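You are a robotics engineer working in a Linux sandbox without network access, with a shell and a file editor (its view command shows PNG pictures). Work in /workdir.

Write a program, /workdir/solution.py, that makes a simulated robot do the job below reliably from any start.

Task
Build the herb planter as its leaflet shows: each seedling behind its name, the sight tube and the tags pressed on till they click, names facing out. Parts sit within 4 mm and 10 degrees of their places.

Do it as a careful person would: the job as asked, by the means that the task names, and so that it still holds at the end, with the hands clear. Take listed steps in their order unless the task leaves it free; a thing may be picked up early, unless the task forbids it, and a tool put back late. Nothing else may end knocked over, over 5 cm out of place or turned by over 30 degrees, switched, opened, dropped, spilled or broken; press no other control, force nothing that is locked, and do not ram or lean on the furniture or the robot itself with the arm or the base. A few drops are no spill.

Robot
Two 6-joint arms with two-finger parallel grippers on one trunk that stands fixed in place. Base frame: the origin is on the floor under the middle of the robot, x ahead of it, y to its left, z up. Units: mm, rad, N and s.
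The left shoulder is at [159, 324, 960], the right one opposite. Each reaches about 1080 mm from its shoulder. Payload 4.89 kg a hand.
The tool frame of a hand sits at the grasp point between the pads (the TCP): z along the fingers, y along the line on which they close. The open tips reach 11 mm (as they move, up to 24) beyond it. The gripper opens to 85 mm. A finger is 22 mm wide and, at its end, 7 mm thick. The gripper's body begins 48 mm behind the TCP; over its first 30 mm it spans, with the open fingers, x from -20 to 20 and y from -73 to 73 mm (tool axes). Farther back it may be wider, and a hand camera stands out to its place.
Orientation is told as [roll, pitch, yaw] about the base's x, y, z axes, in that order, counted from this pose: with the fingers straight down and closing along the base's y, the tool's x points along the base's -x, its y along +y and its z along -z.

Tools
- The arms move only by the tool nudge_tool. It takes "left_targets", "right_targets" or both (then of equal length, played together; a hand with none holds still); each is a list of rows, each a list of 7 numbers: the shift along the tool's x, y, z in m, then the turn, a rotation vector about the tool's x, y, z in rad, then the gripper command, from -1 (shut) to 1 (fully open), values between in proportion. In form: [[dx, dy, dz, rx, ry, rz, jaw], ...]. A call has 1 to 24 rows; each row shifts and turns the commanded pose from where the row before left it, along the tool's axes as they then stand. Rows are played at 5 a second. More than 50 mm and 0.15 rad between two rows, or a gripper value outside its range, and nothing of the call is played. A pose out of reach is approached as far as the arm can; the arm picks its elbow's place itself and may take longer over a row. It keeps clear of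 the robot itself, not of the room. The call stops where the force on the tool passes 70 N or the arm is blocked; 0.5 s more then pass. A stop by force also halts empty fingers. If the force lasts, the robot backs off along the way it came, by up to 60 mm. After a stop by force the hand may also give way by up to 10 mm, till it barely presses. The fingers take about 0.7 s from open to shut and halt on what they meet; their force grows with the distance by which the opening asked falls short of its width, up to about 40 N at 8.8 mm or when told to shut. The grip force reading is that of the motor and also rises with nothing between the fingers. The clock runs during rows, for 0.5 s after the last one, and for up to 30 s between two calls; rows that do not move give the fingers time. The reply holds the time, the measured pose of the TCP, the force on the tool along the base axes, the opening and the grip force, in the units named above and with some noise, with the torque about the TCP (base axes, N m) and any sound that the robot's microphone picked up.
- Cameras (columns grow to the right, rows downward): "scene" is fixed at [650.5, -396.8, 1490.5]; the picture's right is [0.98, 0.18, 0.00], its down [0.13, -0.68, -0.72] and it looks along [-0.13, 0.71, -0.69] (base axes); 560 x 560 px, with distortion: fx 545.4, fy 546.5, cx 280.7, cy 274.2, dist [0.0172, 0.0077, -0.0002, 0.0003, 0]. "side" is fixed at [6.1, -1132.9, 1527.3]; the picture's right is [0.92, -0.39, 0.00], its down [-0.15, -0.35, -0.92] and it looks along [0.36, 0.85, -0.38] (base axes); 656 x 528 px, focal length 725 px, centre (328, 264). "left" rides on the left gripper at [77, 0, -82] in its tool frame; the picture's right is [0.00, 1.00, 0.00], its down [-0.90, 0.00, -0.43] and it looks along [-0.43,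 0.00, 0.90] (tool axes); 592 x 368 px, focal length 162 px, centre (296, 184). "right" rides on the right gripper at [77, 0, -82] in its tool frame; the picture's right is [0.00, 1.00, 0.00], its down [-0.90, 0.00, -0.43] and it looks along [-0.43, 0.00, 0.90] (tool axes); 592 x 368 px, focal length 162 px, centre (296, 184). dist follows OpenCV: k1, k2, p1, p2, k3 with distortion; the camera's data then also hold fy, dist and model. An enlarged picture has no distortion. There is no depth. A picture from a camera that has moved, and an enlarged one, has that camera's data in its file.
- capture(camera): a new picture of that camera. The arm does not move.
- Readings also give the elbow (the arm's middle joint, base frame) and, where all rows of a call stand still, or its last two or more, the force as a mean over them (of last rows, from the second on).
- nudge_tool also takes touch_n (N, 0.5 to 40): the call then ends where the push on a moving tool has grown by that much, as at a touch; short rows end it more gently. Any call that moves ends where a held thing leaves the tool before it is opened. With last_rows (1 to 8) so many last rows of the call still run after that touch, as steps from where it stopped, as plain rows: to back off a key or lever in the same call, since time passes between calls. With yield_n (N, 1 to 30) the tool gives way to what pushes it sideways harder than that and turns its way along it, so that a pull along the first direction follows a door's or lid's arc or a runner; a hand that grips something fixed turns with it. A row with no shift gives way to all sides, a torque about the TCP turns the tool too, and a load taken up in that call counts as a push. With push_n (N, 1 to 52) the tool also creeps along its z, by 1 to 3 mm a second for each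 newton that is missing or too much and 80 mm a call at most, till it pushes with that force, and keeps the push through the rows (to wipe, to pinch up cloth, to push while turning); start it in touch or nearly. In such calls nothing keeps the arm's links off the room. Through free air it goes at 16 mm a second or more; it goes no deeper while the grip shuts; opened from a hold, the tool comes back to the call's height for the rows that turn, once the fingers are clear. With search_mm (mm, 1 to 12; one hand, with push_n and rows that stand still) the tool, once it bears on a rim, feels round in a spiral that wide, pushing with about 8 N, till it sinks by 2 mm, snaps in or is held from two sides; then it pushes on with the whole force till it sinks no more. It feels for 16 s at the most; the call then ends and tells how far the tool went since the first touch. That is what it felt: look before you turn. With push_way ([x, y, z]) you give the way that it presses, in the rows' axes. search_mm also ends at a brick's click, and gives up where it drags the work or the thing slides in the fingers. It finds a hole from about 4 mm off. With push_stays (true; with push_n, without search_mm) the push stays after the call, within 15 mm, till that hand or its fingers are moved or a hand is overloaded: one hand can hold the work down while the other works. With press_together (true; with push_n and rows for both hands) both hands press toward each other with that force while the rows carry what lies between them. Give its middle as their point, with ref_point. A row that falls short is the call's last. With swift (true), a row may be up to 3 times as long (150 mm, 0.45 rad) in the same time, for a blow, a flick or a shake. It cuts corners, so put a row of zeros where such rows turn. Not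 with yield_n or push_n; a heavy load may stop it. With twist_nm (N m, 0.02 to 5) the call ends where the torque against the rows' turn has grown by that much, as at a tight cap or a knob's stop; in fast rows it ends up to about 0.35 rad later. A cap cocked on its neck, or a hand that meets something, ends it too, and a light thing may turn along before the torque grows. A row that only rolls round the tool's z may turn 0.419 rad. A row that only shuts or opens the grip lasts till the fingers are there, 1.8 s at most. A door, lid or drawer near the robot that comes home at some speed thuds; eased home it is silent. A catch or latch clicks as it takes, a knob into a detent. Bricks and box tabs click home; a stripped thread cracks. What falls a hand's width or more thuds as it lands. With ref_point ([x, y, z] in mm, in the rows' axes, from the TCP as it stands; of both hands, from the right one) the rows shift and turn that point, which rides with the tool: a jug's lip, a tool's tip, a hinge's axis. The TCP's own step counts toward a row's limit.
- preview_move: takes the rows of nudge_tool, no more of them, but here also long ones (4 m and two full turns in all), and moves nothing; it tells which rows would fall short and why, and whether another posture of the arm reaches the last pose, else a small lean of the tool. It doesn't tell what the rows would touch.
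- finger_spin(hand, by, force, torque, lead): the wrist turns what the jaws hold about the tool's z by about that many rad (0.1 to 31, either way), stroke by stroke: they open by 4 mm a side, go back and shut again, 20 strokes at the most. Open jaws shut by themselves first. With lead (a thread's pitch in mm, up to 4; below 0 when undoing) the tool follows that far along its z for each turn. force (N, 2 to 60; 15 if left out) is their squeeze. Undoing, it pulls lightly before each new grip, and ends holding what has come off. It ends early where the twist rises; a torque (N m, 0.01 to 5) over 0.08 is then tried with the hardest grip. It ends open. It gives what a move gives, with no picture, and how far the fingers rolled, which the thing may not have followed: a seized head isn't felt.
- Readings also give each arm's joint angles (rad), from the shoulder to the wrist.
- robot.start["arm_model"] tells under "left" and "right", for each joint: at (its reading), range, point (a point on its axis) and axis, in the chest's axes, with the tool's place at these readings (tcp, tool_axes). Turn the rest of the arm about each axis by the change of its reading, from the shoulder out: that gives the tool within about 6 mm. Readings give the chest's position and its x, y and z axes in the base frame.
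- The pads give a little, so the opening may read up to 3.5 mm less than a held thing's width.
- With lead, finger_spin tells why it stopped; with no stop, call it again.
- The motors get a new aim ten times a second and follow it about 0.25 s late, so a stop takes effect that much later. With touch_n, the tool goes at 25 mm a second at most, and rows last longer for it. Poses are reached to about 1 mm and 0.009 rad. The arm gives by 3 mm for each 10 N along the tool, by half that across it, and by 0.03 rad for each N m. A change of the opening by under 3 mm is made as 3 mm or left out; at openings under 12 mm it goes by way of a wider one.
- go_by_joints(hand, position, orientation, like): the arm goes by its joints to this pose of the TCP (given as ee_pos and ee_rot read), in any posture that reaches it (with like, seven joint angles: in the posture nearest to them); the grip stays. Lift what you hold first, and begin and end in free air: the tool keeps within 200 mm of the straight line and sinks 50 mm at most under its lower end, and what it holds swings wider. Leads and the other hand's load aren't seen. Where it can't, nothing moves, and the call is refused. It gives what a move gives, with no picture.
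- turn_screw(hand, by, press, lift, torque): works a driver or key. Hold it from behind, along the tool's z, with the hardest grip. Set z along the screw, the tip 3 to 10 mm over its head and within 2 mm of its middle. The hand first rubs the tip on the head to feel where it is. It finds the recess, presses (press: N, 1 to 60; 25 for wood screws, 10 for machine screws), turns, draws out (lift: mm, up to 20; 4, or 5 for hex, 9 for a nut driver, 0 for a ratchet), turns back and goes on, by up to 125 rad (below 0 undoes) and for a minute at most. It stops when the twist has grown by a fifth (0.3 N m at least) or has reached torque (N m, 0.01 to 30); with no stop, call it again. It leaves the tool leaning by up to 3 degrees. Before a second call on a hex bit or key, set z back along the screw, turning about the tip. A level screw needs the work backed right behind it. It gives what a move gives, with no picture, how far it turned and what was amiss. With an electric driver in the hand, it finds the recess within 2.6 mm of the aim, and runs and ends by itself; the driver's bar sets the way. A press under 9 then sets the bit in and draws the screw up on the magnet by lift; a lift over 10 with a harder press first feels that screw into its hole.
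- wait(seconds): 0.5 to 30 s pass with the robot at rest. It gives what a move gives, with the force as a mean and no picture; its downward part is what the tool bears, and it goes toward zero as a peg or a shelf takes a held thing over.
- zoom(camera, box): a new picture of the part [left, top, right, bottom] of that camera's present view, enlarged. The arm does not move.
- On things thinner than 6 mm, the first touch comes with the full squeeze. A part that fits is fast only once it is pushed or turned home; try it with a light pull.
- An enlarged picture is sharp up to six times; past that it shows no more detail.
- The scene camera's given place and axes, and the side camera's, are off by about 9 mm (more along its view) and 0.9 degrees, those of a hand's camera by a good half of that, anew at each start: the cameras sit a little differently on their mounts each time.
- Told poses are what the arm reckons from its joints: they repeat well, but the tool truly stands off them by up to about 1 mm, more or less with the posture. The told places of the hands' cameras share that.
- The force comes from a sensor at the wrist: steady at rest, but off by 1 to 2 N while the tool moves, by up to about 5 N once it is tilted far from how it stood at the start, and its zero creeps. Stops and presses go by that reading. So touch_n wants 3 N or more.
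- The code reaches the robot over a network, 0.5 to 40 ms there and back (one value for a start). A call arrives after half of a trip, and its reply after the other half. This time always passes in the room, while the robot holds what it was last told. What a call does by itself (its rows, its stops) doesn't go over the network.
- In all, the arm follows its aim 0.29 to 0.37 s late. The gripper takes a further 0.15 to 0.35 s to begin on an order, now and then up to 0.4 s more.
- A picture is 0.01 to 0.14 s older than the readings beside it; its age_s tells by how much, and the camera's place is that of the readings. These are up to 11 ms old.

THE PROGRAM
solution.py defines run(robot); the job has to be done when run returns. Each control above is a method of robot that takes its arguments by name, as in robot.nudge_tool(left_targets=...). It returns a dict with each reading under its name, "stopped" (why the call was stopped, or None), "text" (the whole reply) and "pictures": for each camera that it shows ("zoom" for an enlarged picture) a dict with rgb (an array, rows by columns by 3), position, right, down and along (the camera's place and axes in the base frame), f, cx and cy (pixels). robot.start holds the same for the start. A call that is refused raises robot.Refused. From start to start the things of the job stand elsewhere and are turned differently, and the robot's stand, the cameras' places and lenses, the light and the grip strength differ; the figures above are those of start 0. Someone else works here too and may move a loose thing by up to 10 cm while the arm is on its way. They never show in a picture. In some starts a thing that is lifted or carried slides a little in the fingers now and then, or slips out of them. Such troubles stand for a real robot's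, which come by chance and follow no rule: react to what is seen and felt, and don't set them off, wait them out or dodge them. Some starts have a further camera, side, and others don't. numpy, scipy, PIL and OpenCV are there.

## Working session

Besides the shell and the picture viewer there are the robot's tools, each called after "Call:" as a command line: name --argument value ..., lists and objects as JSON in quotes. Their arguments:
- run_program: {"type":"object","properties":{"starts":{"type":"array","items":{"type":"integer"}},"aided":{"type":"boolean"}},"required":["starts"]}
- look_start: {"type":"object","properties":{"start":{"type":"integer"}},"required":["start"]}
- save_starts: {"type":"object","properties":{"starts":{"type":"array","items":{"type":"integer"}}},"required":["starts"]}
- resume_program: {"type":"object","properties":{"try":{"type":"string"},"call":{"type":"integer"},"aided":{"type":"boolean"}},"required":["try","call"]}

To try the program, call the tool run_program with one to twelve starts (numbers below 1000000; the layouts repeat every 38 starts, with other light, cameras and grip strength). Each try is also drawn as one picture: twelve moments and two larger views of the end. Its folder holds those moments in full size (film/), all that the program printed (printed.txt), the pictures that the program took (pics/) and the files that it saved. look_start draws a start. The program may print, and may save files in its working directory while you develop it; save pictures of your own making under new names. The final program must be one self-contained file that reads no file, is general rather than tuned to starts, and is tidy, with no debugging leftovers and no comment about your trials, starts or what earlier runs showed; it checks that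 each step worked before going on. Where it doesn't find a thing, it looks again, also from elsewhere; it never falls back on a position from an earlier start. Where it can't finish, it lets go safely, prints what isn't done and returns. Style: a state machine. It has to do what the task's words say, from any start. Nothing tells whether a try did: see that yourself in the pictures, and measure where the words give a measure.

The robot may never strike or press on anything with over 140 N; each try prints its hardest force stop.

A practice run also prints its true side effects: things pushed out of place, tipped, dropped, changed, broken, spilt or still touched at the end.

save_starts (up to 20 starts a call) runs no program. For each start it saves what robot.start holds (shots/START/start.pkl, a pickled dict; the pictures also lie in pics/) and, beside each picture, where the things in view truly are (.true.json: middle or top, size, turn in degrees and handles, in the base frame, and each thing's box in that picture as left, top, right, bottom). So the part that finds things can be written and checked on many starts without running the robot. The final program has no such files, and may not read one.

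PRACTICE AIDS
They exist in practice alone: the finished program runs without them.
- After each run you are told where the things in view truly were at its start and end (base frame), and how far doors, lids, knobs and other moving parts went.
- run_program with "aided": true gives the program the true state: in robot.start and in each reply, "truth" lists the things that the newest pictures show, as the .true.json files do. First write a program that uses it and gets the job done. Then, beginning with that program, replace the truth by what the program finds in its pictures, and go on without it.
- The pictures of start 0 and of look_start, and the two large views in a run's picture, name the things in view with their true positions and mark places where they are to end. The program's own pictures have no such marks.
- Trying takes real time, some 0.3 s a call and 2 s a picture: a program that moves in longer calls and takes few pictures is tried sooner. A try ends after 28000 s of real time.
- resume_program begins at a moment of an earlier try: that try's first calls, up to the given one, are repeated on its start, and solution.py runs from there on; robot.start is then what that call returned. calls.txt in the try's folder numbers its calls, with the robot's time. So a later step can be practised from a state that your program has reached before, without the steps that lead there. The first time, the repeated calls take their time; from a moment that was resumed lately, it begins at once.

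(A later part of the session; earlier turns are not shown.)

```bash
cd /workdir && cat src/f_plan.py
```

```text
# ------------------------------------------------------------------ planning

FLOOR, POT_FOOT, DECK_FOOT, DECK_TOP = 7.8, 32.8, 58.0, 71.3     # heights in the planter


class Step:
    """One part to fit: its seat in the trough's frame, and the step whose part takes it, if the trough doesn't."""

    def __init__(self, kind, seat, entry, guide=None, catch=3.0):
        self.kind, self.seat, self.guide = kind, shift(*seat), guide
        self.lead = entry - seat[2]     # how far over the seat its foot must be to come in from the side
        self.catch = catch              # if it stops higher than this over the seat, it has missed the way in
        self.clicks = kind in TAGS + ("tube",)
        self.entry = np.array([*seat[:2], entry])


def leaflet_steps():
    rod_top = FLOOR + 84.5
    wicks = [Step("wick", (x, 0, FLOOR), 25, catch=10) for x in STATIONS]
    deck = Step("deck", (0, 0, DECK_FOOT), rod_top)
    pots = [Step("pot", (x, 0, POT_FOOT), DECK_TOP, deck, 10) for x in STATIONS]
    seedlings = [Step(herb, (x, 0, POT_FOOT + 4), POT_FOOT + 49.7, pot, 12) for herb, x, pot in zip(HERBS, STATIONS, pots)]
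    tags = [Step(tag, (x, SHELF_PEGS, 10), 20.8, catch=7) for tag, x in zip(TAGS, STATIONS)]
    return [*wicks, Step("float", (GAUGE, 0, FLOOR), 14), deck, Step("tube", (GAUGE, 0, DECK_TOP), rod_top, deck, 7),
            *pots, *seedlings, *tags]


STEPS = leaflet_steps()


class Grip:
    """How the fingers take a kind of part."""

    def __init__(self, width, tips, turns=None, lean=26, lying_at=0, lying_width=None, length=None):
        self.width, self.tips = width, tips     # of the standing part; tips is their height on it
        self.turns = turns                      # of the closing line from the part's y; None for any
        self.lean = rad(lean)                   # the most that the hand may lean to fit the part
        self.lying_at = lying_at                # where along a lying part the tips go
        self.lying_width = lying_width or width
        self.length = length                    # if a lying part can be taken by its ends


GRIPS = {
    "wick": Grip(21.8, 13, lying_at=18, length=24.9),
    "float": Grip(6.6, 62, lying_at=18, lying_width=26),
    "deck": Grip(61.8, 7, turns=(0, np.pi), lean=1),
    "tube": Grip(26.4, 14, lean=18, lying_at=27, length=45.8),
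    "pot": Grip(51.8, 41.5, lean=32, lying_at=44, length=49.7),
    **{herb: Grip(35.6, 47.5, lying_at=38) for herb in HERBS},
    **{tag: Grip(49, 21, turns=(np.pi / 2, -np.pi / 2), lean=32, lying_at=22) for tag in TAGS},
}
BRIDGE = Grip(27, 4, turns=(np.pi / 2, -np.pi / 2))      # the deck between two holes, where its sides are out of reach
LEANS = rad([0, 8, -8, 16, -16, 23, -23, 30, -30, 37, -37, 45, -45, 55, -55])
TILTS = rad([0, 12, 22, 30, 38, 45, 52, 58, 64])
RISES = np.array([0.0, 10, 25, 45, 75])
HOVER = 75.0                # the hand looks at a part from this far over its grasp
AMPLE = 8.0                 # more room than this makes no pose better
LEAFLET_PLACES = (-44, -62, 0, 35)      # where along its lower edge the leaflet may be slid to


def first(results):
    return next(filter(None, results), None)


def standing_grasp(grip, turn, lean):
    """The tool's pose in the frame of a standing part."""
    pivot = grip.tips + 8 * np.cos(lean) + 11 * abs(np.sin(lean))
    return shift(z=pivot) @ spin(z=turn) @ TOOL_DOWN @ spin(y=lean) @ shift(z=8 - tip_reach(grip.width))


def lying_grasp(part, pose, quarter, tilt, side):
    """The tool's pose in the frame of a lying part, and the width between the fingers.

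    The hand leans back toward the part's top end, or so many quarter turns from there, with the camera on
    its upper side or, where side is -1, on its lower one."""
    grip, level = GRIPS[part.kind], apply(pose, part.shape.solid)[:, 2].min()
    width, along = (grip.length, grip.length / 2) if quarter % 2 else (grip.lying_width, grip.lying_at)
    corner = 11 * min(1, tilt / rad(25))
    spot = apply(pose, (0, 0, along))
    spot[2] = max(level + 1.3, spot[2] - 11) + (11 - corner) * np.sin(tilt)
    turned = spin(z=heading(side * pose[:3, 2]) + quarter * np.pi / 2) @ TOOL_DOWN @ spin(y=side * tilt)
    return inverse(pose) @ shift(*spot) @ turned @ shift(corner * side, 0, -tip_reach(width)), width


def raised(poses, heights):
    """Each pose at each height above itself, as an array of poses by heights."""
    lifted = np.repeat(np.reshape(poses, (-1, 1, 4, 4)), len(heights), 1)
    lifted[..., 2, 3] += heights
    return lifted


class Move:
    """How one part is picked up and where it is put; a move that isn't final only sets it down better."""

    def __init__(self, part, grasp, width, lean, cost=0.0, rough=False):
        self.part, self.grasp, self.width, self.lean = part, grasp, width, lean
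        self.cost = cost + 9 * lean
        self.rough = rough      # whether the part may turn in any way as the fingers shut
        self.merit, self.final, self.misses = -np.inf, False, 0
        self.opening = self.origin = self.goal = None

    def fits(self, width):
        """Whether the fingers may be holding the part at this width."""
        return 3 < width < self.opening - 1 if self.rough else abs(width - self.width) < 5


def fair_holds(part):
    """Lists of like moves whose pads lie flat on a part."""
    grip, holds = GRIPS[part.kind], []
    if part.pose[2, 2] > 0.4:
        holds += [[Move(part, standing_grasp(grip, turn, lean), grip.width, abs(lean)) for turn in turns]
                  for lean in (LEANS if grip.lean > 0.1 else LEANS[:1])
                  for turns in ([[turn] for turn in grip.turns] if grip.turns else [np.arange(24) * np.pi / 12])]
    if part.kind == "deck":
        middle = shift(x=np.mean(STATIONS[1:]))
        holds += [[Move(part, middle @ standing_grasp(BRIDGE, turn, 0), BRIDGE.width, 0.0, 9)] for turn in BRIDGE.turns]
    elif not part.upright:
        holds += [[Move(part, *lying_grasp(part, part.pose, quarter, tilt, side), tilt / 4)]
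                  for quarter in range(0, 4, 1 if grip.length else 2) for tilt in TILTS for side in (1, -1)]
    return holds


def rough_holds(part):
    """Moves that just pinch a part somewhere near its middle, one to a list."""
    holds = []
    for yaw, lean, aside, depth in itertools.product(np.arange(24) * np.pi / 12, LEANS[:7], (0, 6, -6, 10, -10), (7, 2, -3)):
        tool = shift(*part.middle) @ spin(z=yaw) @ TOOL_DOWN @ spin(y=lean)
        width = 3 * (np.abs(apply(inverse(tool), part.outline)[:, 1]).max() // 1.5) - 3
        if width < FULL_OPENING - 8:
            grasp = inverse(part.pose) @ tool @ shift(aside, 0, depth - tip_reach(width))
            holds.append([Move(part, grasp, width, abs(lean) / 2, (abs(aside) + width - depth) / 3, rough=True)])
    return holds


class Shove:
    """How the shut fingers slide the leaflet by way mm: from the tool pose start, beside its edge, to end."""

    def __init__(self, way, start, end):
        self.way, self.start, self.end = way, start, end


class Planner:
    def __init__(self, room, parts):
        self.room, self.parts = room, parts
        self.roll = 0.0         # the wrist's roll at present
        self.shunned = []       # tool poses at which something went wrong
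        self.graze = 0.0        # how far the hand may seem to reach into a part

    def supposing(self, gone=(), room=None):
        other = copy.copy(self)
        other.room, other.parts = room or self.room, [part for part in self.parts if part not in gone]
        return other

    # --- judging tool poses

    def part_gaps(self, points, reach, skip):
        """The distance of balls from the nearest part, up to 25 mm."""
        gaps = np.full(len(points), 25.0)
        for part in self.parts:
            near = np.abs(points - part.middle).max(1) - reach < part.shape.extent + 25
            if part is not skip and near.any():
                gaps[near] = np.minimum(gaps[near], part.gap(points[near], True) - reach[near] + self.graze)
        return gaps

    def gaps(self, points, radii, skip):
        """The least distance of each row of balls from the room and the parts."""
        flat, reach = points.reshape(-1, 3), np.tile(radii, len(points))
        gaps = np.minimum(self.room.distance(flat) - reach, self.part_gaps(flat, reach, skip))
        gaps[flat[:, 2] - 1.2 * reach < self.room.level + 0.3] = -5
        return gaps.reshape(len(points), -1).min(1)

    def clearance(self, tools, opening, part=None, held=None, spare=0.11):
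        """How much room the arm has at each tool pose; a part with a pose in the hand counts as carried."""
        joints = joints_for(tools, spare)
        result = np.full(len(joints), -99.0)
        good = np.isfinite(joints[:, 0])
        if good.any():
            balls = hand_balls(round(opening))
            if held is not None:
                skin = apply(held, part.shape.skin)
                balls = np.vstack([balls, np.c_[skin, np.zeros(len(skin))]])
            poses = np.reshape(tools, (-1, 4, 4))[good]
            points = balls[:, :3] @ poses[:, :3, :3].transpose(0, 2, 1) + poses[:, None, :3, 3]
            middles, radii = arm_balls(joints[good])
            own = np.linalg.norm(middles[:, 15:, :2] - ARM_BASE[:2], axis=2).min(1) - 215
            result[good] = np.min([self.gaps(points, balls[:, 3], part), self.gaps(middles, radii + 4, part), own], 0)
        return result.reshape(np.shape(tools)[:-2])

    def room_to_land(self, tools, part, width, opening):
        """The clearance for coming straight down to each tool pose and working the fingers there."""
        result = self.clearance(tools, width, part)
        good = result > 0
        if good.any():
            above = self.clearance(raised(tools[good], RISES), opening, part).min(1)
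            result[good] = np.minimum(result[good], above)
        return np.minimum(result, AMPLE)

    def blindness(self, tools, targets, part):
        """For each tool pose, the share of some points that other parts hide from the camera."""
        targets = np.broadcast_to(targets, (len(tools), *np.shape(targets)[-2:]))[:, :, None]
        eyes = (tools @ CAMERA_IN_TOOL)[:, None, None, :3, 3]
        rays = targets + np.linspace(0.05, 0.85, 28)[:, None] * (eyes - targets)
        flat = rays.reshape(-1, 3)
        return (self.part_gaps(flat, np.zeros(len(flat)), part).reshape(rays.shape[:3]).min(2) < 1.5).mean(1)

    def distrust(self, tools):
        """For each tool pose, how often something went wrong at one like it."""
        count = np.zeros(len(tools))
        for pose in self.shunned:
            change = inverse(pose) @ tools
            count += (np.linalg.norm(change[:, :3, 3], axis=1) < 25) & (np.trace(change, axis1=1, axis2=2) > 3.9)
        return count

    def viewpoint(self, target, yaws, part=None, leans=(0.0, -0.3), distances=(85, 125)):
        """The tool pose, at one of some headings, from which the camera best sees a point; or None."""
        choices = np.array(list(itertools.product(yaws, leans, distances)))
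        tools = np.array([shift(*target) @ spin(z=yaw) @ TOOL_DOWN @ spin(y=lean) @ shift(z=-distance)
                          for yaw, lean, distance in choices])
        room = self.clearance(tools, FULL_OPENING)
        merits = np.minimum(room, 15) - 20 * self.blindness(tools, target + circle(12, 0, count=5), part) \
            - 10 * self.distrust(tools) - np.abs(joints_for(tools)[:, 5] - self.roll) - np.linspace(0, 3, len(tools))
        return tools[np.where(room > 5, merits, -np.inf).argmax()] if room.max() > 5 else None

    # --- choosing moves

    def picks(self, part, holds):
        """For each list of like moves the one that picks the part up best; the best of them first."""
        marks = np.array([part.middle, part.pose[:3, 3] + 3 * UP])
        for width in {hold[0].width for hold in holds}:
            moves = [move for hold in holds for move in hold if move.width == width]
            for spare, cost in ((22, 0.0), (13, 1.5), (7, 4.0)):
                tools = np.array([part.pose @ move.grasp for move in moves])
                opening = min(width + spare, FULL_OPENING)
                gaps = self.room_to_land(tools, part, width, opening)
                merits = gaps - cost - 0.5 * np.abs(joints_for(tools)[:, 5] - self.roll) - 8 * self.distrust(tools) \
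                    - 3 * self.blindness(tools, marks, part) - 4 * self.blindness(shift(z=HOVER) @ tools, marks, part) \
                    - 30 * np.abs(tools[:, 2, 1])
                for move, gap, merit in zip(moves, gaps, merits):
                    if gap > 0.5 and merit - move.cost > move.merit:
                        move.merit, move.opening = merit - move.cost, opening
                moves = [move for move, gap in zip(moves, gaps) if -10 < gap < AMPLE]
                if not moves:
                    break
        best = [max(hold, key=lambda move: move.merit) for hold in holds]
        return sorted((move for move in best if move.opening), key=lambda move: -move.merit)

    def landing(self, part, goals, grasps, width, step=None):
        """The merits of putting a part down at some goals with some grasps; at its seat, the camera's sight counts too."""
        tools = goals @ grasps
        room = self.room_to_land(tools, part, width, width + 6)
        merits = room - 0.8 * np.abs(joints_for(tools)[:, 5]) - 8 * self.distrust(tools)
        if step:
            marks = apply(np.reshape(goals, (-1, 4, 4))[0], [(0, 0, step.lead + rise) for rise in (2, 28, 45)])
            merits -= 7 * self.blindness(shift(z=step.lead + 28) @ tools, marks, part)
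        return np.where(room > 0.3, merits, -np.inf)

    def seat_grasp(self, part, step, seat):
        """The grasp that suits a part's seat best; None if the hand can't get there."""
        grip = GRIPS[part.kind]
        turns, leans = np.array(list(itertools.product(grip.turns or np.arange(12) * np.pi / 6, LEANS[np.abs(LEANS) < grip.lean]))).T
        grasps = np.array([standing_grasp(grip, turn, lean) for turn, lean in zip(turns, leans)])
        merits = self.landing(part, seat, grasps, grip.width, step) - 9 * np.abs(leans)
        return grasps[merits.argmax()] if np.isfinite(merits.max()) else None

    def free_spots(self, part):
        """Open places on the table, the roomiest first."""
        xs, ys = self.room.front + np.arange(80, 300, 15), self.room.left - np.arange(170, 560, 15)
        spots = np.array([(x, y, self.room.level + 10) for x in xs if x > 440 for y in ys])
        room = np.min([other.distance(spots) for other in self.parts if other is not part], 0)
        merits = np.minimum(room, 90) - 0.03 * np.linalg.norm(spots - part.middle, axis=1)
        kept = []
        for index in np.argsort(-merits):
            spot = spots[index, :2]
            if room[index] > part.shape.solid[:, :2].max() + 15 and all(np.hypot(*spot - s) > 60 for s in kept):
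                kept.append(spot)
        return kept[:4]

    def staging(self, part, grasp):
        """Poses on free spots, and their merits, in which a part stands ready for a grasp, or with none lies ready."""
        if grasp is None:
            tip = min(part.shape.lying, key=lambda tip: abs(np.cos(tip) - part.pose[2, 2]))
            rest = part.shape.resting(0, 0, self.room.level, 0, tip)
            next_grasp, width = lying_grasp(part, rest, 0, rad(52), 1)
        else:
            rest, next_grasp, width = shift(z=self.room.level), grasp, GRIPS[part.kind].width
        poses = np.array([shift(*spot) @ spin(z=turn) @ rest for spot in self.free_spots(part)
                          for turn in np.arange(12) * np.pi / 6]).reshape(-1, 4, 4)
        room = self.room_to_land(poses @ next_grasp, part, width, width + 13) if len(poses) else np.zeros(0)
        if grasp is not None and part.shape.round:
            room = np.repeat(room.reshape(-1, 12).max(1), 12)
        return poses[room > 1], room[room > 1] - AMPLE

    def best_of(self, picks, goals_for, step=None):
        """The pick that goes best with one of its goals, with that goal filled in; or None."""
        best, best_merit = None, -np.inf
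        for move in picks:
            goals, merits = goals_for(move)
            if move.merit + AMPLE > best_merit + 1 and len(goals) and (goals[0] @ move.grasp)[2, 2] < -0.3:
                merits = move.merit + merits + self.landing(move.part, goals, move.grasp, move.width, step)
                if merits.max() > best_merit:
                    best, best_merit = move, merits.max()
                    move.goal, move.final = goals[merits.argmax()], step is not None
        return best

    def move(self, part, step=None, seat=None):
        """The move that brings a part to its seat or nearer to that, or with no seat to a free spot; or None."""
        grip = GRIPS[part.kind]
        grasp = self.seat_grasp(part, step, seat) if step else standing_grasp(grip, (grip.turns or [0])[0], 0)
        picks = [] if grasp is None else self.picks(part, fair_holds(part))
        if not picks:
            return None

        def seats(move):
            turns = np.arange(12) * np.pi / 6 - heading(move.grasp[:3, 1]) if part.shape.round else [0]
            return np.array([seat @ spin(z=turn) for turn in turns]), 0.0

        move = self.best_of([pick for pick in picks if step and part.upright and pick.lean < grip.lean], seats, step)
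        for next_grasp in [grasp] if part.upright or not part.shape.lying else [grasp, None]:
            if move is None:
                spots = self.staging(part, next_grasp)
                move = self.best_of(picks, lambda _: spots)
        return move

    def fish_out(self, part):
        """A move that gets a badly lying part to a free spot anyhow; or None."""
        sink, daring = self.room.level - part.outline[:, 2].min(), copy.copy(self)
        goals = np.array([shift(*spot - part.middle[:2], sink) @ part.pose for spot in self.free_spots(part)])
        daring.graze = 1.5
        return self.best_of(daring.picks(part, rough_holds(part)), lambda _: (goals, 0.0))

    def make_room(self, part, loose, step=None, seat=None):
        """A move that takes away one of the loose parts that are in a part's way; or None."""
        places = np.array([part.middle, seat[:3, 3] if step else part.middle])
        others = [other for other in loose if other is not part]
        in_way = sorted(others, key=lambda other: other.gap(places).min())[:7]
        if not self.supposing(in_way).move(part, step, seat):
            return None
        for other in in_way[::-1]:
            rest = [p for p in in_way if p is not other]
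            if self.supposing(rest).move(part, step, seat):
                in_way = rest
        return first(self.move(other) for other in in_way) or first(self.make_room(other, others) for other in in_way if step)

    def shove(self, place, loose=()):
        """How to slide the leaflet to a place along its lower edge, or a move that clears its way; or None."""
        way = (inverse(self.room.leaflet) @ self.room.leaflet_home @ shift(y=place))[1, 3]
        if abs(way) < 9:
            return None
        after, ahead = self.supposing(room=self.room.with_leaflet_slid(way)), np.sign(way) * self.room.leaflet[:3, 1]
        in_way = [part for part in self.parts
                  if after.room.leaflet_gap(part.outline).min() < min(8, self.room.leaflet_gap(part.outline).min() - 1)]
        if in_way:
            return first(self.move(part) or self.make_room(part, loose) for part in in_way if part in loose)
        spot = apply(self.room.leaflet @ SHEET_SLOPE, (180, -np.sign(way) * 236, -20))
        choices = rad(list(itertools.product(range(-30, 31, 10), (30, 45, 60), (0, 90, 180, 270))))
        tools = np.array([shift(*spot) @ spin(z=yaw) @ TOOL_DOWN @ spin(y=-tilt) @ spin(z=roll) @ shift(z=-tip_reach(0))
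                          for yaw, tilt, roll in choices])
        room = np.min([self.clearance(tools @ shift(z=-back), 0) for back in (0, 35, HOVER)]
                      + [after.clearance(shift(*abs(way) * ahead) @ tools @ shift(z=-back), 0) for back in (0, HOVER)], 0)
        if room.max() < 4:
            return None
        start, balls = tools[(room - 6 * np.abs(choices[:, 0]) - 8 * self.distrust(tools)).argmax()], hand_balls(0)
        slack = (self.room.leaflet_gap(apply(start, balls[:, :3])) - balls[:, 3]).min() + 2
        return Shove(way, start, shift(*(abs(way) + slack) * ahead) @ start)

    def next_move(self, parts, loose, step, seat):
        """The best move for one of some parts; if need be one that makes room, or goes low beside the other kit."""
        for self.room.headroom in (78.0, 30.0):
            moves = [move for move in (self.move(part, step, seat) for part in parts) if move]
            move = max(moves, key=lambda move: move.merit + 20 * move.final, default=None) \
                or first(self.make_room(part, loose, step, seat) for part in parts)
            if move:
                return move
        self.room.headroom = 78.0
        for place, part in itertools.product(LEAFLET_PLACES, parts):
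            room = copy.copy(self.room)
            room.leaflet = room.leaflet_home @ shift(y=place)
            if self.supposing([other for other in loose if other is not part], room).move(part, step, seat):
                move = self.shove(place, loose)
                if move:
                    return move
        return first(self.fish_out(part) for part in parts)

    def route(self, start, goal, opening, part=None, held=None):
        """Tool poses, a row apart, that lead from one pose to another clear of everything; or None."""
        below = hand_balls(round(opening))[:, :3]
        if held is not None:
            below = np.vstack([below, apply(held, part.shape.skin)])
        ends = np.vstack([joints_for(start, -0.1), joints_for(goal, 0.02)])
        if not np.isfinite(ends).all():
            return None

        def ways():
            if np.linalg.norm((goal - start)[:2, 3]) < 30:
                yield arm_frames(swing_between(*ends))[0]
            for by_hub, height in ((False, 118), (False, 155), (True, 155), (True, 220), (False, 300)):
                tops = [shift(z=max(0, self.room.level + height - apply(end, below)[:, 2].min())) @ end
                        for end in (start, goal)]
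                stops = list(joints_for(tops, 0.0))
                if by_hub:
                    hub = shift(self.room.front + 190, self.room.left - 330, self.room.level + height + 70)
                    middle = joints_for(hub @ TOOL_DOWN)[0]
                    stops[1:1] = [np.r_[middle[:5], stop[5]] for stop in stops]
                if np.isfinite(stops).all():
                    swings = [arm_frames(swing_between(a, b))[0] for a, b in zip(stops, stops[1:])]
                    yield np.concatenate([line_between(start, tops[0], 30), *swings, line_between(tops[1], goal, 30)])

        needed = min(12, self.clearance(np.array([start, goal]), opening, part, held, -0.1).min() - 1)
        best = (min(needed, 0), None)
        for poses in ways():
            between = [line_between(a, b, 20)[0] for a, b in zip(poses, poses[1:])]
            gap = self.clearance(np.array([*poses, *between]), opening, part, held, -0.1).min()
            if gap >= needed:
                return list(poses)
            if gap > best[0]:
                best = (gap, list(poses))
        return best[1]
```

```bash
cd /workdir && cat dev.py drops.py stop.py truth.py sd.sh sm.sh; cat resume.txt
```

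```text
import pickle, time, traceback
LOG=None
def angle_between(a,b): return float(np.arccos(np.clip(np.dot(a,b),-1,1)))
def P(*a): print(*a,file=LOG,flush=True)
class Spy:
    """records everything that the robot returns"""
    def __init__(s,robot): s.r=robot;s.start=robot.start;s.Refused=robot.Refused;s.truth=[];s.n=0;s.pics=0;s.job=None;s.meta=[]
    def __getattr__(s,name):
        f=getattr(s.r,name)
        def call(**kw):
            r=f(**kw);s.n+=1
            if name in('capture','zoom'):
                s.truth=r.get('truth') or [];p=list(r['pictures'].values())[-1] if name=='capture' else r['pictures']['zoom'];j=s.job
                cv2.imwrite('p%03d.png'%s.pics,p['rgb'][...,::-1])
                s.meta.append(dict(pic={k:v for k,v in p.items() if k!='rgb'},width=j.arm.width,truth=s.truth,call=s.n,state=j.now,mount=j.camera.mount,white=j.camera.white,
                    parts=[(q.kind,q.pose) for q in j.parts],held=j.held,tool=j.arm.tool(),room=j.room and (j.room.front,j.room.left,j.room.level,j.room.leaflet),
                    part=j.parts.index(j.move.part) if isinstance(j.move,Move) and j.move.part in j.parts else None,seated={STEPS.index(k):j.parts.index(q) for k,q in j.seated.items()}))
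                s.pics+=1
            elif name=='nudge_tool':
                ex=[l for l in r['text'].split('\n') if l.startswith(('heard','the left','the right'))]
                if r['stopped'] or ex or 'push_n' in kw:
                    st=(r['stopped'] or '').replace('the force on the tool changed by as much as was asked','TOUCH').split(': ',1)[-1].split('; the comm')[0]
                    j=s.job;z=''
                    if j.held is not None and j.move.goal is not None:
                        T=shift(*r['left_ee_pos']);T[:3,:3]=Rotation.from_euler('xyz',r['left_ee_rot']).as_matrix()
                        z='off %s'%((T@TOOL_DOWN@j.held)[:3,3]-j.move.goal[:3,3]).round(1)
                    P('     #%d'%s.n,{k:v for k,v in kw.items() if k in('touch_n','push_n','search_mm')},st,ex,z,'F',r['left_contact_force'],'w',r['left_opening'])
            return r
        return call
def err(spy,part):
    c=[true_part(t) for t in spy.truth if kind_of(t['name'])==part.kind]
    if not c: return ''
    q=min(c,key=lambda q:np.linalg.norm(q.middle-part.middle));s='err %s'%(part.middle-q.middle).round(1)
    if not part.shape.round or not part.upright: s+=' a%.1f'%np.degrees(angle_between(part.pose[:3,0 if part.upright else 2],q.pose[:3,0 if part.upright else 2]))
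    return s
_track,_in_hand,_lettering=track,in_hand,lettering
def track(views,part,others,*a,**k):
    b=part.middle;ok=_track(views,part,others,*a,**k)
    if (len(views)==1 or not ok) and SPY.job.now!='inspect': P('     p%d track'%(SPY.pics-1),part.kind,'%.2f'%part.score,'moved',(part.middle-b).round(1),err(SPY,part))
    return ok
def in_hand(view,part,held,others):
    h=_in_hand(view,part,held,others)
    if h is None: P('     p%d in_hand NONE %.2f'%(SPY.pics-1,part.score),err(SPY,Part(part.kind,view.tool@held)))
    else: P('     p%d in_hand %.2f d'%(SPY.pics-1,part.score),(apply(h,part.shape.middle)-apply(held,part.shape.middle)).round(1),np.degrees(rotation_vector(h@inverse(held))).round(1),'y%.1f w%.1f'%(apply(h,part.shape.middle)[1],view.opening),err(SPY,Part(part.kind,view.tool@h)))
    return h
def lettering(view,tag,o):
    r=_lettering(view,tag,o);P('     lettering',r);return r
class DevJob(Job):
    now='start'
    def report(s,text):
        P('** %.0f s'%s.arm.reading['time'],text)
        import sys
        e=sys.exc_info()[1]
        if e is not None and not isinstance(e,Setback): P(traceback.format_exc())
_next=Planner.next_move
def _nm(s,*a):
    t=time.process_time();m=_next(s,*a);t='cpu %.1f'%(time.process_time()-t)
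    if isinstance(m,Move):
        G=m.part.pose@m.grasp;D=m.goal@m.grasp
        P('  plan #%d'%SPY.n,m.part.kind,m.part.middle[:2].round(),'final' if m.final else 'ROUGH' if m.rough else 'stage','tilt %.0f>%.0f open %.0f merit %.1f'%(np.degrees(np.arccos(min(1,-G[2,2]))),np.degrees(np.arccos(min(1,-D[2,2]))),m.opening,m.merit),t)
    elif m: P('  plan #%d shove %.0f'%(SPY.n,m.way),t)
    return m
Planner.next_move=_nm
_hidden=hidden
def hidden(view,part,others):
    h=_hidden(view,part,others)
    if SPY.job.now!='inspect': P('     hidden?',part.kind,h)
    return h
def _wrap(name):
    f=getattr(Job,name)
    def g(s,*a):
        s.now=name;r=f(s,*a)
        if name=='survey':
            P('  room',s.room.front,s.room.left,'%.1f'%s.room.level,s.room.leaflet[:2,3].round(1),'%.1f'%np.degrees(heading(s.room.leaflet[:3,0])),'mount',s.camera.mount[:3,3].round(1),(100*rotation_vector(s.camera.mount)).round(2),'missing',[k for k,v in s.missing.items() if v])
        if name=='slide_leaflet': P('  leaflet at',(inverse(s.room.leaflet_home)@s.room.leaflet)[:2,3].round(1),'%.1f'%np.degrees(heading(s.room.leaflet[:3,0])),'way %.0f'%s.move.way)
        if name=='inspect' and hasattr(s,'inspected'): P('  inspect',' '.join(k[:4]+':'+''.join('+' if a else 'h' if h else '-' for a,h in v) for k,v in s.inspected))
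        if name=='insert' and r==s.carry: P('** miss',s.step.kind)
        return r
    g.__name__=name;setattr(DevJob,name,g)
SNAP={}
def _choose(s):
    SNAP[SPY.n]=dict(parts=[(q.kind,q.pose) for q in s.parts],room=(s.room.front,s.room.left,s.room.level,s.room.leaflet),mount=s.camera.mount,white=s.camera.white,
        seated={STEPS.index(k):s.parts.index(q) for k,q in s.seated.items()},opening=s.arm.opening,home=s.room.leaflet_home)
    return Job.choose(s)
_choose.__name__='choose';DevJob.choose=_choose
def _park(s):
    import os
    if s.arm.reading['time']<1: return Job.park(s)
    d,n=open('/workdir/resume.txt').read().split();m=pickle.load(open('/workdir/runs/%s/snap.pkl'%d,'rb'))[int(n)];SPY.n=int(n)
    s.room=Room(*m['room'][:3]);s.room.leaflet=m['room'][3];s.room.leaflet_home=m.get('home',s.room.leaflet);s.parts[:]=[Part(*p) for p in m['parts']];s.trough=s.parts[0];s.planner=Planner(s.room,s.parts)
    s.camera.mount,s.camera.white,s.arm.opening=m['mount'],m['white'],m['opening'];s.seated={STEPS[k]:s.parts[i] for k,i in m['seated'].items()}
    return s.choose
_park.__name__='park';DevJob.park=_park
_plug=plug_shows
def plug_shows(view,p,others):
    ok=_plug(view,p,others);SPY.job.now=='inspect' or P('     plug %.2f'%p.score,foliage([view],p).round(2),err(SPY,p));return ok
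for _n in 'survey search approach grasp carry aim insert set_down release recover finish read_tag slide_leaflet put_back take_stock search_closely'.split(): _wrap(_n)
_ff=find_fallen
def find_fallen(views,room,kind,place,others,mi):
    t=time.process_time();p=_ff(views,room,kind,place,others,mi)
    P('  fallen? p%d..%d'%(SPY.pics-len(views),SPY.pics-1),kind,place[:2].round(),p and '%.2f at %s tilt %.0f %s'%(p.score,p.middle.round(),np.degrees(np.arccos(p.pose[2,2])),err(SPY,p)),'cpu %.0f'%(time.process_time()-t));return p
_fp=find_parts
_ex=examine
def examine(views,p,others):
    ok=_ex(views,p,others);P('  examine p%d'%(SPY.pics-1),p.kind,ok,'%.2f'%p.score,p.middle.round(),err(SPY,p));return ok
def find_parts(views,room,wanted,fixed,mi):
    r=_fp(views,room,wanted,fixed,mi);n=sum(wanted.values())
    P('  sweep',[k for k,v in wanted.items() if v] if n<6 else '%d of %d'%(len(r),n),[(p.kind,round(float(p.score),2),p.middle.round().tolist()) for p in r if n<6 or p.score<SURE])
    return r
def run(robot):
    global LOG,SPY
    LOG=open('log.txt','w');SPY=Spy(robot);job=SPY.job=DevJob(SPY);t0=time.time()
    try: job.run()
    except Exception: P(traceback.format_exc());print('CRASH')
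    pickle.dump(SNAP,open('snap.pkl','wb'));pickle.dump(SPY.meta,open('meta.pkl','wb'))
    print('done',len(job.seated),'real %.0f cpu %.0f'%(time.time()-t0,time.process_time()))
DROPS=None
def _travel(s,goal,opening=None):
    global DROPS
    if DROPS is None:
        rng=np.random.default_rng(int(abs(SPY.start['pictures']['scene']['position'][0]*1000))+SEED)
        DROPS={int(k):(1.0 if rng.random()<.4 else rng.uniform(.55,.95)) for k in rng.choice(15,5,replace=False)}
    k=STEPS.index(s.step) if s.todo else -1
    if s.held is not None and s.now=='carry' and s.move.final and k in DROPS:
        f=DROPS.pop(k);arm=s.arm
        poses=s.planner.route(arm.tool(),goal,arm.width,s.move.part,s.held)
        n=len(poses) if f==1 else max(2,int(f*len(poses)))
        was=arm.opening
        arm.play(poses[:n-2]);arm.opening=min(85,s.move.width+10);arm.play(poses[n-2:n]+[poses[n-1]]*4)
        at=apply(inverse(s.trough.pose),apply(arm.tool()@s.held,s.move.part.shape.middle))
        P('** DROP',s.move.part.kind,'%.2f'%f,at.round());arm.grip(0)
        s.check_hold()
    return Job.travel(s,goal,opening)
DevJob.travel=_travel
SEED=0
_ch=DevJob.choose
def _stop(s):
    global N0
    if 'N0' not in globals(): N0=len(s.seated)
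    return None if len(s.seated)>=N0+STOP else _ch(s)
_stop.__name__='choose';DevJob.choose=_stop
STOP=2
def kind_of(n):
    for k in ('trough','deck','wick','float','tube','pot','basil','coriander','chive'):
        if k in n: return k
    for k in ('purple','green','yellow'):
        if k in n and 'tag' in n: return k+' tag'
def true_part(t):
    k=kind_of(t['name'])
    if k is None: return None
    c=np.array(t['centre'],float);R=spin(z=rad(t['yaw']));m=SHAPES[k].middle
    if k=='trough': return Part(k,shift(*c)@R@shift(0,16.5,-32))
    if t['tilt']>45:
        if k in TAGS: return Part(k,shift(*c)@R@spin(x=rad(t['tilt']))@shift(z=-17))
        return Part(k,shift(*c)@R@spin(y=rad(t['tilt']))@shift(*-m))
    if k in TAGS or k=='deck' or True:
        h={'basil':51,'coriander':51,'chive':51,'float':42.5,'wick':12.5,'pot':25,'tube':23,'deck':11.1}.get(k,17)
        return Part(k,shift(c[0],c[1],c[2]-h)@R)
# drop summary: sd.sh 021 [n] [start]
for d in runs/$1_start$3*; do echo "== $d $(grep -ac 'is in place' $d/log.txt)"; grep -a '^\*\*\|fallen\|  sweep\|Error\|examine.*True\|ROUGH' $d/log.txt | grep -av 'None cpu\|is in place\|14 of 14 \[\]' | sed 's/setback in //; s/\*\* //' | cut -c1-120 | head -${2:-14}; done
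# summary of a run: sm.sh 018
for d in runs/$1_start*; do echo "== $d $(grep -ac 'is in place' $d/log.txt)"; grep -a '^\*\*\|leaflet at\|inspect\|Traceback\|Error\|shove' $d/log.txt | grep -av 'is in place\|found 16' | cut -c1-170 | head -${2:-10}; done
022_start23 195
```

```bash
cd /workdir && cat src/c_vision.py
```

```text
# -------------------------------------------------------------------- seeing

def ramp(value, zero, one):
    return np.clip((value - zero) / (one - zero), 0, 1)


# How much a pixel looks like a colour, from log(R/G), log(B/G) and the log of its
# brightness, all taken relative to the table top.
COLOURS = {
    "teal": lambda r, b, l: ramp(r, -0.03, -0.12) * ramp(b, -0.42, -0.28) * ramp(b, 0.6, 0.4),
    "green": lambda r, b, l: ramp(r, -0.04, -0.16) * ramp(b, -0.2, -0.36),
    "wood": lambda r, b, l: ramp(b, -0.16, -0.28) * ramp(b, -0.72, -0.58) * ramp(r, 0.03, 0.1) * ramp(r, 0.55, 0.42)
    * ramp(l, -1.7, -1.2),
    "yellow": lambda r, b, l: ramp(b, -0.48, -0.64) * ramp(r, -0.12, 0) * ramp(r, 0.5, 0.38) * ramp(l, -2.3, -1.8),
    "purple": lambda r, b, l: ramp(r, 0.13, 0.27) * ramp(b, 0.04, 0.18) * ramp(l, -2.4, -1.9),
    "clay": lambda r, b, l: ramp(r, 0.38, 0.58) * ramp(b, 0.05, -0.2),
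    "red": lambda r, b, l: ramp(r, 0.35, 0.7) * ramp(b + 0.1 * r, -0.36, -0.22) * ramp(b, 0.25, 0.1),
    "dark": lambda r, b, l: ramp(l, -0.7, -1.25) * ramp(r, -0.16, -0.02) * ramp(r, 0.55, 0.38),
    "pale": lambda r, b, l: ramp(np.abs(r - 0.04), 0.2, 0.12) * ramp(np.abs(b), 0.27, 0.17) * ramp(l, -1.2, -0.85),
    "print": lambda r, b, l: np.max([ramp(l - ndimage.grey_closing(l, 61), -0.25, -0.55), ramp(r, -0.03, -0.15),
                                     ramp(b, -0.2, -0.4)], 0),
}


def sample(image, pixels):
    """Bilinear samples of an image at an array of (column, row) places."""
    flat = pixels.reshape(-1, 2).astype(np.float32)
    padded = np.vstack([flat, np.zeros((-len(flat) % 512, 2), np.float32)]).reshape(-1, 512, 2)
    values = cv2.remap(image, padded, None, cv2.INTER_LINEAR, borderMode=cv2.BORDER_REPLICATE)
    return values.reshape(-1, *image.shape[2:])[:len(flat)].reshape(pixels.shape[:-1] + image.shape[2:])


class Camera:
    """What is learnt about the hand camera: its place on the mount and its colour cast."""

    def __init__(self):
        self.mount = np.eye(4)
        self.white = np.ones(3)


class View:
    """One picture of the hand camera."""

    def __init__(self, picture, camera, opening):
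        self.camera, self.opening = camera, opening
        self.rgb = cv2.GaussianBlur(picture["rgb"].astype(np.float32), (0, 0), 0.7)
        self.size = np.array(self.rgb.shape[1::-1])
        self.focus, self.centre = picture["f"], np.array([picture["cx"], picture["cy"]]) - 0.5
        self.told = shift(*picture["position"])
        axes = np.stack([picture["right"], picture["down"], picture["along"]], 1)
        self.told[:3, :3] = Rotation.from_matrix(axes).as_matrix()
        self.tool = self.told @ inverse(CAMERA_IN_TOOL)
        self.tints, self.fingers = {}, None

    def log(self):
        return np.log(cv2.GaussianBlur(self.rgb, (0, 0), 0.5) / self.camera.white + 0.04).astype(np.float32)

    @property
    def pose(self):
        return self.told @ self.camera.mount

    def project(self, points):
        """The pixels of points and how many pixels a millimetre takes there."""
        local = apply(inverse(self.pose), points)
        scale = self.focus / np.maximum(local[..., 2], 5.0)
        return local[..., :2] * scale[..., None] + self.centre, scale

    def ground(self, pixels, level):
        """Where the rays of pixels meet a level."""
        pose = self.pose
        rays = np.c_[(pixels - self.centre) / self.focus, np.ones(len(pixels))] @ pose[:3, :3].T
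        return pose[:3, 3] + rays * ((level - pose[2, 3]) / np.minimum(rays[:, 2:], -1e-3))

    def tint(self, colour):
        if colour not in self.tints:
            red, green, blue = self.log.transpose(2, 0, 1)
            self.tints[colour] = COLOURS[colour](red - green, blue - green, np.log(np.exp(self.log).mean(2)))
        return self.tints[colour]

    def cover(self, solids, grow=0.0):
        """A mask of convex solids, each given by its vertices, grown by some millimetres."""
        mask = np.zeros(self.rgb.shape[:2], np.uint8)
        for vertices in solids:
            pixels, scale = self.project(vertices)
            if scale.min() < self.focus / 6:
                hull = cv2.convexHull(np.round(np.clip(pixels, -9000, 9000)).astype(np.int32))
                cv2.fillConvexPoly(mask, hull, 1)
                if grow:
                    cv2.polylines(mask, [hull], True, 1, int(np.clip(2 * grow * scale.min(), 1, 60)))
        return mask

    def shows(self, pixels):
        """Which pixels lie in the picture, clear of the fingers."""
        if self.fingers is None:
            self.fingers = self.cover([apply(self.tool, solid) for solid in hand_solids(self.opening)], 1.0)
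        inside = ((pixels > 3) & (pixels < self.size - 4)).all(-1)
        index = np.clip(np.round(pixels), 0, self.size - 1).astype(int)
        return inside & (self.fingers[index[..., 1], index[..., 0]] == 0)

    def sees(self, points, others):
        """Which points have none of some parts between them and the camera."""
        toward = self.pose[:3, 3] - points
        toward /= np.linalg.norm(toward, axis=1, keepdims=True)
        rays = (points[:, None] + np.arange(4, 170, 4.0)[:, None] * toward[:, None]).reshape(-1, 3)
        hit = np.zeros(len(rays), bool)
        for other in others:
            near = ((rays - other.middle) ** 2).sum(1) < (other.shape.extent + 2) ** 2
            if near.any():
                hit[near] |= other.gap(rays[near]) < 1.2
        return ~hit.reshape(len(points), -1).any(1)


def trace(view, vertices, pose, spacing):
    """Points along the outline of a convex solid, in its own frame, and their outward normals in the picture."""
    pixels, scale = view.project(apply(pose, vertices))
    start = cv2.convexHull(pixels.astype(np.float32), returnPoints=False)[:, 0]
    end = np.roll(start, -1)
    sides = pixels[end] - pixels[start]
    lengths = np.maximum(np.linalg.norm(sides, axis=1), 1e-9)
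    way = np.r_[0, np.cumsum(lengths)]
    marks = np.linspace(0, way[-1], int(np.clip(way[-1] / max(spacing * scale.mean(), 2), 16, 300)), endpoint=False)
    side = np.searchsorted(way, marks, "right") - 1
    share = ((marks - way[side]) / lengths[side])[:, None]
    normals = sides[side][:, ::-1] * (1, -1) / lengths[side][:, None]
    return vertices[start[side]] * (1 - share) + vertices[end[side]] * share, normals


def outlines(view, shape, pose, spacing, rims=False, others=()):
    """The visible edges of a shape, as a list of (points, normals, colour inside or None)."""
    edges = []
    eye = apply(inverse(pose), view.pose[:3, 3])
    sources = [(piece, piece.vertices) for piece in shape.pieces if piece.colour]
    if rims:
        sources += [(None, rim) for rim in shape.rims if eye[2] > rim[0, 2] + 20]
    for piece, vertices in sources:
        points, normals = trace(view, vertices, pose, spacing)
        keep = np.ones(len(points), bool)
        pixels = view.project(apply(pose, points))[0]
        for other in shape.pieces:
            in_front = np.linalg.norm(other.vertices.mean(0) - eye) < np.linalg.norm(vertices.mean(0) - eye)
            if other is not piece and (other.colour == piece.colour or in_front if piece else other is FOLIAGE):
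                hull = cv2.convexHull(view.project(apply(pose, other.vertices))[0].astype(np.float32))[:, 0]
                sides = np.roll(hull, -1, 0) - hull
                offsets = pixels[:, None] - hull
                depth = (sides[:, 0] * offsets[..., 1] - sides[:, 1] * offsets[..., 0])
                keep &= (depth / np.maximum(np.linalg.norm(sides, axis=1), 1e-9)).min(1) < -1.5
        screens = [*others, Part("trough", pose)] if shape is SHAPES["trough"] and not piece else others
        keep &= ((pixels > -60) & (pixels < view.size + 60)).all(1) | (not rims)
        if len(screens) and keep.any():
            keep[keep] = view.sees(apply(pose, points[keep]), screens)
        if keep.any():
            colour = piece.colour if piece and piece.colour in COLOURS else None
            edges.append((points[keep], normals[keep], colour))
    return edges


def match(view, shape, pose, offsets, slack, others=()):
    """How well the shape's outline borders its colour when shifted by each offset; nan where it isn't in view."""
    total, seen, count = np.zeros(len(offsets)), np.zeros(len(offsets)), 0
    for points, normals, colour in outlines(view, shape, pose, max(3.0, shape.extent / 12), False, others):
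        if colour:
            pixels, scale = view.project(apply(pose, points) + offsets[:, None])
            step = normals * np.maximum(slack * scale, 1.5)[..., None]
            inner = normals * np.maximum(min(slack, 2.2) * scale, 1.5)[..., None] if shape.extent < 100 else step
            visible = view.shows(pixels + step) & view.shows(pixels - inner)
            tint = view.tint(colour)
            total += ((sample(tint, pixels - inner) - sample(tint, pixels + step)) * visible).sum(1)
            seen += visible.sum(1)
            count += len(points)
    score = total / np.maximum(seen, 1)
    if shape.holes and not len(others):
        pixels = view.project(apply(pose, [(hole.x, hole.y, 5) for hole in shape.holes]) + offsets[:, None])[0]
        score -= (sample(view.tint(shape.colour), pixels) * view.shows(pixels)).mean(1) / 2
    return np.where(seen > max(0.4 * count, 6), score, np.nan)


def edge_count(view, shape, pose, offsets, slack, spacing, others=()):
    """For each offset: how many points on the shape's edges lie on an edge in the picture, and how many are in view."""
    total, seen = np.zeros(len(offsets)), np.zeros(len(offsets))
    for points, normals, colour in outlines(view, shape, pose, spacing, True, others):
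        pixels, scale = view.project(apply(pose, points) + offsets[:, None])
        step = normals * np.maximum(slack * scale, 1.2)[..., None]
        visible = view.shows(pixels + step) & view.shows(pixels - step)
        jump = sample(view.log, pixels + step) - sample(view.log, pixels - step)
        edge = ramp(np.linalg.norm(jump, axis=2), 0.08, shape.contrast)
        if colour:
            inside = sample(view.tint(colour), pixels - 2.5 * step)
            if colour == "dark":        # a glossy black may shine, but stays darker than the table
                inside = np.maximum(inside, ramp(jump.mean(2), 0.25, 0.5))
            edge *= 0.2 + 0.8 * inside
        total += (edge * visible).sum(1)
        seen += visible.sum(1)
    return total, seen


def sharpness(view, shape, pose, offsets, slack, others=()):
    """Like match, but finer: the share of all of the shape's edges that lie on an edge in the picture."""
    total, seen = edge_count(view, shape, pose, offsets, slack, min(3.0, shape.extent / 15), others)
    return np.where(seen >= 12, total / np.maximum(seen, max(0.8 * seen.max(), 1)), np.nan)


def grid(radius, step):
    line = np.arange(-round(radius / step), round(radius / step) + 1) * step
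    return np.array([(x, y, 0.0) for x in line for y in line])


def search(views, shape, poses, offsets, slack, others=()):
    """The best of some poses, each tried at all offsets, and its score: the mean of its best views."""
    best = (-1.0, poses[0])
    for pose in poses:
        scores = np.array([(match if slack > 1 else sharpness)(view, shape, pose, offsets, slack, others) for view in views])
        ranked = -np.sort(-scores, 0)[:3]
        count = np.isfinite(ranked).sum(0)
        doubt = np.where(count < min(2, len(views)), 0.15, 0.0)
        score = np.nansum(ranked, 0) / np.maximum(count, 1) - doubt
        index = score.argmax()
        if score[index] > best[0]:
            best = (score[index], shift(*offsets[index]) @ pose)
    return best


def evidence(views, part, others=(), slack=0.8):
    """The share of a part's edges that the pictures show where its pose puts them."""
    return search(views, part.shape, [part.pose], np.zeros((1, 3)), slack, others)[0]


def confirm(views, part, others):
    """Whether a part is seen at its pose. Other things' edges can look like a wick's, so its colour counts too."""
    part.score = evidence(views, part, others)
    if part.score <= part.shape.seen or part.kind != "wick":
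        return part.score > part.shape.seen
    points, shades = 0.7 * part.outline + 0.3 * part.middle, []
    for view in views:
        pixels = view.project(points)[0]
        shades += list(sample(view.tint("dark"), pixels)[view.shows(pixels) & view.sees(points, others)])
    return sum(shades) > 0.3 * len(shades)


def hidden(view, part, others):
    """Whether much of a part lies behind other parts or the fingers, or beyond the picture."""
    whole = sum(len(points) for points, _, _ in outlines(view, part.shape, part.pose, 1.5))
    clear = outlines(view, part.shape, part.pose, 1.5, False, [other for other in others if other is not part])
    return sum(view.shows(view.project(apply(part.pose, points))[0]).sum() for points, _, _ in clear) < 0.4 * whole


def find_edges(view, part, reach, others):
    """Pairs each outline point with the clearest edge within reach mm across it."""
    found = []
    spacing, others = min(2.5, part.shape.extent / 25), [other for other in others if other is not part]
    for points, normals, colour in outlines(view, part.shape, part.pose, spacing, reach <= 1.5, others):
        pixels, scale = view.project(apply(part.pose, points))
        margin = normals * (0.6 * scale[:, None] + 1)
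        keep = view.shows(pixels + margin) & view.shows(pixels - margin)
        if keep.sum() < 3 or (colour is None and reach > 1.5):
            continue
        points, normals, pixels, scale = points[keep], normals[keep], pixels[keep], scale[keep]
        half = int(np.clip(2 * reach * np.median(scale), 3, 90))
        steps = np.arange(-half - 6, half + 7) / 2
        line = pixels[:, None] + normals[:, None] * steps[:, None]
        profile = sample(view.rgb, line) / view.camera.white
        slope = np.linalg.norm(profile[:, 8:-4] - profile[:, 4:-8], axis=2)
        contrast = slope / (np.linalg.norm(profile[:, 8:-4] + profile[:, 4:-8], axis=2) / 2 + 0.15)
        border = np.ones(slope.shape)
        if colour:
            tint = sample(view.tint(colour), line)
            border = np.clip(tint[:, :-12] - tint[:, 12:] if reach > 1.5 else 0.3 + tint[:, :-12], 0.02, 1)
        peak = np.zeros(slope.shape, bool)
        peak[:, 1:-1] = (slope[:, 1:-1] >= slope[:, :-2]) & (slope[:, 1:-1] > slope[:, 2:])
        merit = np.sqrt(contrast) * border * peak * view.shows(line[:, 6:-6]) * (1 - 0.3 * np.abs(steps[6:-6]) / steps[-7])
        rows, index = np.arange(len(points)), np.clip(merit.argmax(1), 1, slope.shape[1] - 2)
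        before, top, after = (slope[rows, index + k] for k in (-1, 0, 1))
        fine = np.clip((before - after) / (2 * np.minimum(before - 2 * top + after, -1e-6)), -0.5, 0.5)
        targets = pixels + normals * (steps[6:-6][index] + fine / 2)[:, None]
        weights = ramp(contrast[rows, index], 0.025, 0.12) * ramp(border[rows, index], 0.05, 0.5) * (merit.max(1) > 0)
        found.append((points, normals, targets, weights, np.full(len(points), colour is not None)))
    return [np.concatenate(column) for column in zip(*found)]


def fit(views, parts, place, spread, reaches, others=()):
    """Fits outlines to edges. place(x) sets the poses from the unknowns x, whose likely sizes are spread.

    Returns x and the share of the coloured outline that lies on an edge in the end."""
    spread = np.asarray(spread, float)
    x, share = np.zeros(len(spread)), 0.0
    place(x)
    for reach in reaches:
        pairs = [(view, part, find_edges(view, part, reach, others)) for view in views for part in parts]
        pairs = [pair for pair in pairs if pair[2]]
        if not pairs:
            return x, 0.0
        weights, coloured = (np.concatenate([edges[k] for _, _, edges in pairs]) for k in (3, 4))

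        def errors(values):
            place(values)
            rows = []
            for view, part, (points, normals, targets, _, _) in pairs:
                pixels, scale = view.project(apply(part.pose, points))
                rows.append(((pixels - targets) * normals).sum(1) / scale)
            return np.concatenate(rows)

        error = errors(x)
        slopes = np.stack([(errors(x + 1e-3 * spread * e) - error) / 1e-3 for e in np.eye(len(x))], 1)
        change = np.zeros(len(x))
        for width in reach * np.array([1.0, 0.6, 0.4, 0.25, 0.25]):
            trust = 0.5 * weights / (1 + ((error + slopes @ change) / width) ** 2) ** 2
            weighted = slopes.T * trust
            change = -np.linalg.solve(weighted @ slopes + np.eye(len(x)), weighted @ error + x / spread)
        x = x + change * spread
        share = float(((np.abs(errors(x)) < 0.7) & (weights > 0.3))[coloured].mean()) if coloured.any() else 0.0
    return x, share


def turn_about(part, pose, dx, dy, dz=0.0, yaw=0.0, roll=0.0, pitch=0.0):
    """A pose shifted along the base's axes and turned about them through the part's middle."""
    middle = apply(pose, part.shape.middle)
    return shift(*(middle + (dx, dy, dz))) @ spin(roll, pitch, yaw) @ shift(*-middle) @ pose


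def refine(views, part, others=(), reaches=(3, 2, 1.2, 1.0), rise=0.01, tilt=1e-6):
    """Fits a resting part's place and heading, and its height and slant as far as it may rise and tilt."""
    start = part.pose

    def place(x):
        part.pose = turn_about(part, start, *x)

    turns = not (part.shape.round and part.upright)
    fit(views, [part], place, (10, 10, rise, 0.3 if turns else 1e-6, tilt, tilt), reaches, others)


def calibrate(views, camera, parts, level):
    """Finds the camera's place on its mount and the table's height from views of the same parts."""
    starts = [part.pose for part in parts]

    def place(x):
        camera.mount = shift(*x[:3]) @ spin(*x[3:6])
        for k, (part, start) in enumerate(zip(parts, starts)):
            dx, dy, yaw = x[7 + 3 * k:10 + 3 * k]
            part.pose = turn_about(part, start, dx, dy, x[6], yaw)

    spread = [6] * 3 + [0.015] * 3 + [3] + [20, 20, 0.1] * len(parts)
    x, share = fit(views, parts, place, spread, (20, 14, 9, 6, 4, 2.5, 1.5, 1.2, 1.0, 1.0), parts)
    return level + x[6], share


def track(views, part, others, radius=8, turn=10, rise=0.01):
    """Finds a part again close to where it is thought to be; tells whether it is there."""
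    others = [other for other in others if other is not part]
    count = 0 if part.shape.round and part.upright else int(np.ceil(rad(turn) * part.shape.extent / 1.5))
    poses = [turn_about(part, part.pose, 0, 0, 0, rad(turn) * k / max(count, 1)) for k in range(-count, count + 1)]
    found = Part(part.kind, search(views, part.shape, poses, grid(radius, 0.8), 0.8, others)[1])
    refine(views, found, others, (1.3, 1.0, 0.8), rise)
    there = confirm(views, found, others)
    part.pose, part.score = found.pose if there else part.pose, found.score
    return there


def plug_shows(view, seedling, others):
    """Whether the top of a seedling's plug is seen where its pose puts it, under its leaves."""
    offsets = np.array([(x, y, z) for x in (-0.8, 0, 0.8) for y in (-0.8, 0, 0.8) for z in (-2, 0, 1.5)])
    others = [other for other in others if other is not seedling]
    total, seen = edge_count(view, seedling.shape, seedling.pose, offsets, 0.8, 1.0, others)
    seedling.score = (total / np.maximum(seen, 12)).max()
    return seedling.score > 0.5 and foliage([view], seedling).max() > 0.12


def in_hand(view, part, held, others):
    """Where a part sits in the fingers, as its pose in the tool's frame; None if that isn't seen.

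    It was last known at held, and may have slid or swung between the pads since; the less, the likelier."""
    tool, found = view.tool, Part(part.kind, None)
    if part.kind == "wick":
        found.shape = part.shape.squeezed(held[1, :3], view.opening + 0.25)
    others = [other for other in others if other is not part]
    pivot = tool @ shift(z=tip_reach(view.opening) - 8)
    down = np.cross(tool[:3, 1], np.cross(-UP, tool[:3, 1]))
    slides = np.array([(side, across, depth) for side in (0, -0.7, 0.7) for across in np.arange(-2.4, 2.5, 0.8)
                       for depth in np.arange(-4.8, 15, 0.8)])
    offsets = slides @ [tool[:3, 1], np.cross(tool[:3, 1], down), down]
    expected = max(edge_count(view, found.shape, tool @ held, np.zeros((1, 3)), 0.5, 1.5, others)[1][0], 25)

    def place(x):
        found.pose = shift(z=x[0]) @ pivot @ shift(x[1], x[2]) @ spin(*x[3:]) @ inverse(pivot) @ start

    for swings in ((0, 2, 4, 7, 10, 14, 19), range(22, 70, 4)):
        best, start = -np.inf, None
        for angle in {*swings, *(-swing for swing in swings)}:
            pose = pivot @ spin(y=rad(angle)) @ inverse(pivot) @ tool @ held
            total, seen = edge_count(view, found.shape, pose, offsets, 0.5, 1.5, others)
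            change = np.linalg.norm(slides * (1, 2.5, 1), axis=1) + 0.7 * abs(angle)
            merits = total / np.maximum(seen, 0.9 * expected) - 0.045 * np.sqrt(change)
            if merits.max() > best:
                best, start = merits.max(), shift(*offsets[merits.argmax()]) @ pose
        fit([view], [found], place, (1.5, 0.25, 0.7, 0.002, 0.02, 0.002), (1.3, 1.0, 0.8), others)
        there, part.score = confirm([view], found, others), found.score
        if there and part.score > (0.7 if swings[0] else 0.53):
            return inverse(tool) @ found.pose
    return None


def lettering(view, tag, others):
    """Which face of a tag the camera sees, -1 or 1 along its y, and how much of it is white print (None if hidden)."""
    face = np.sign(apply(inverse(tag.pose), view.pose[:3, 3])[1])
    x, z = np.meshgrid(np.arange(-18, 18, 0.3), np.arange(18, 30, 0.3))
    points = apply(tag.pose, np.stack([x, np.full(x.shape, 2.3 * face), z], -1))
    pixels = view.project(points)[0]
    weakest = (sample(view.rgb, pixels) / view.camera.white).min(-1).astype(np.float32) + 0.05
    ground = cv2.morphologyEx(weakest, cv2.MORPH_OPEN, np.ones((13, 13)))
    seen = view.shows(pixels) & view.sees(points.reshape(-1, 3), [p for p in others if p is not tag]).reshape(x.shape)
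    return face, float((weakest / ground > 1.3)[seen].mean()) if seen.mean() > 0.5 else None
```

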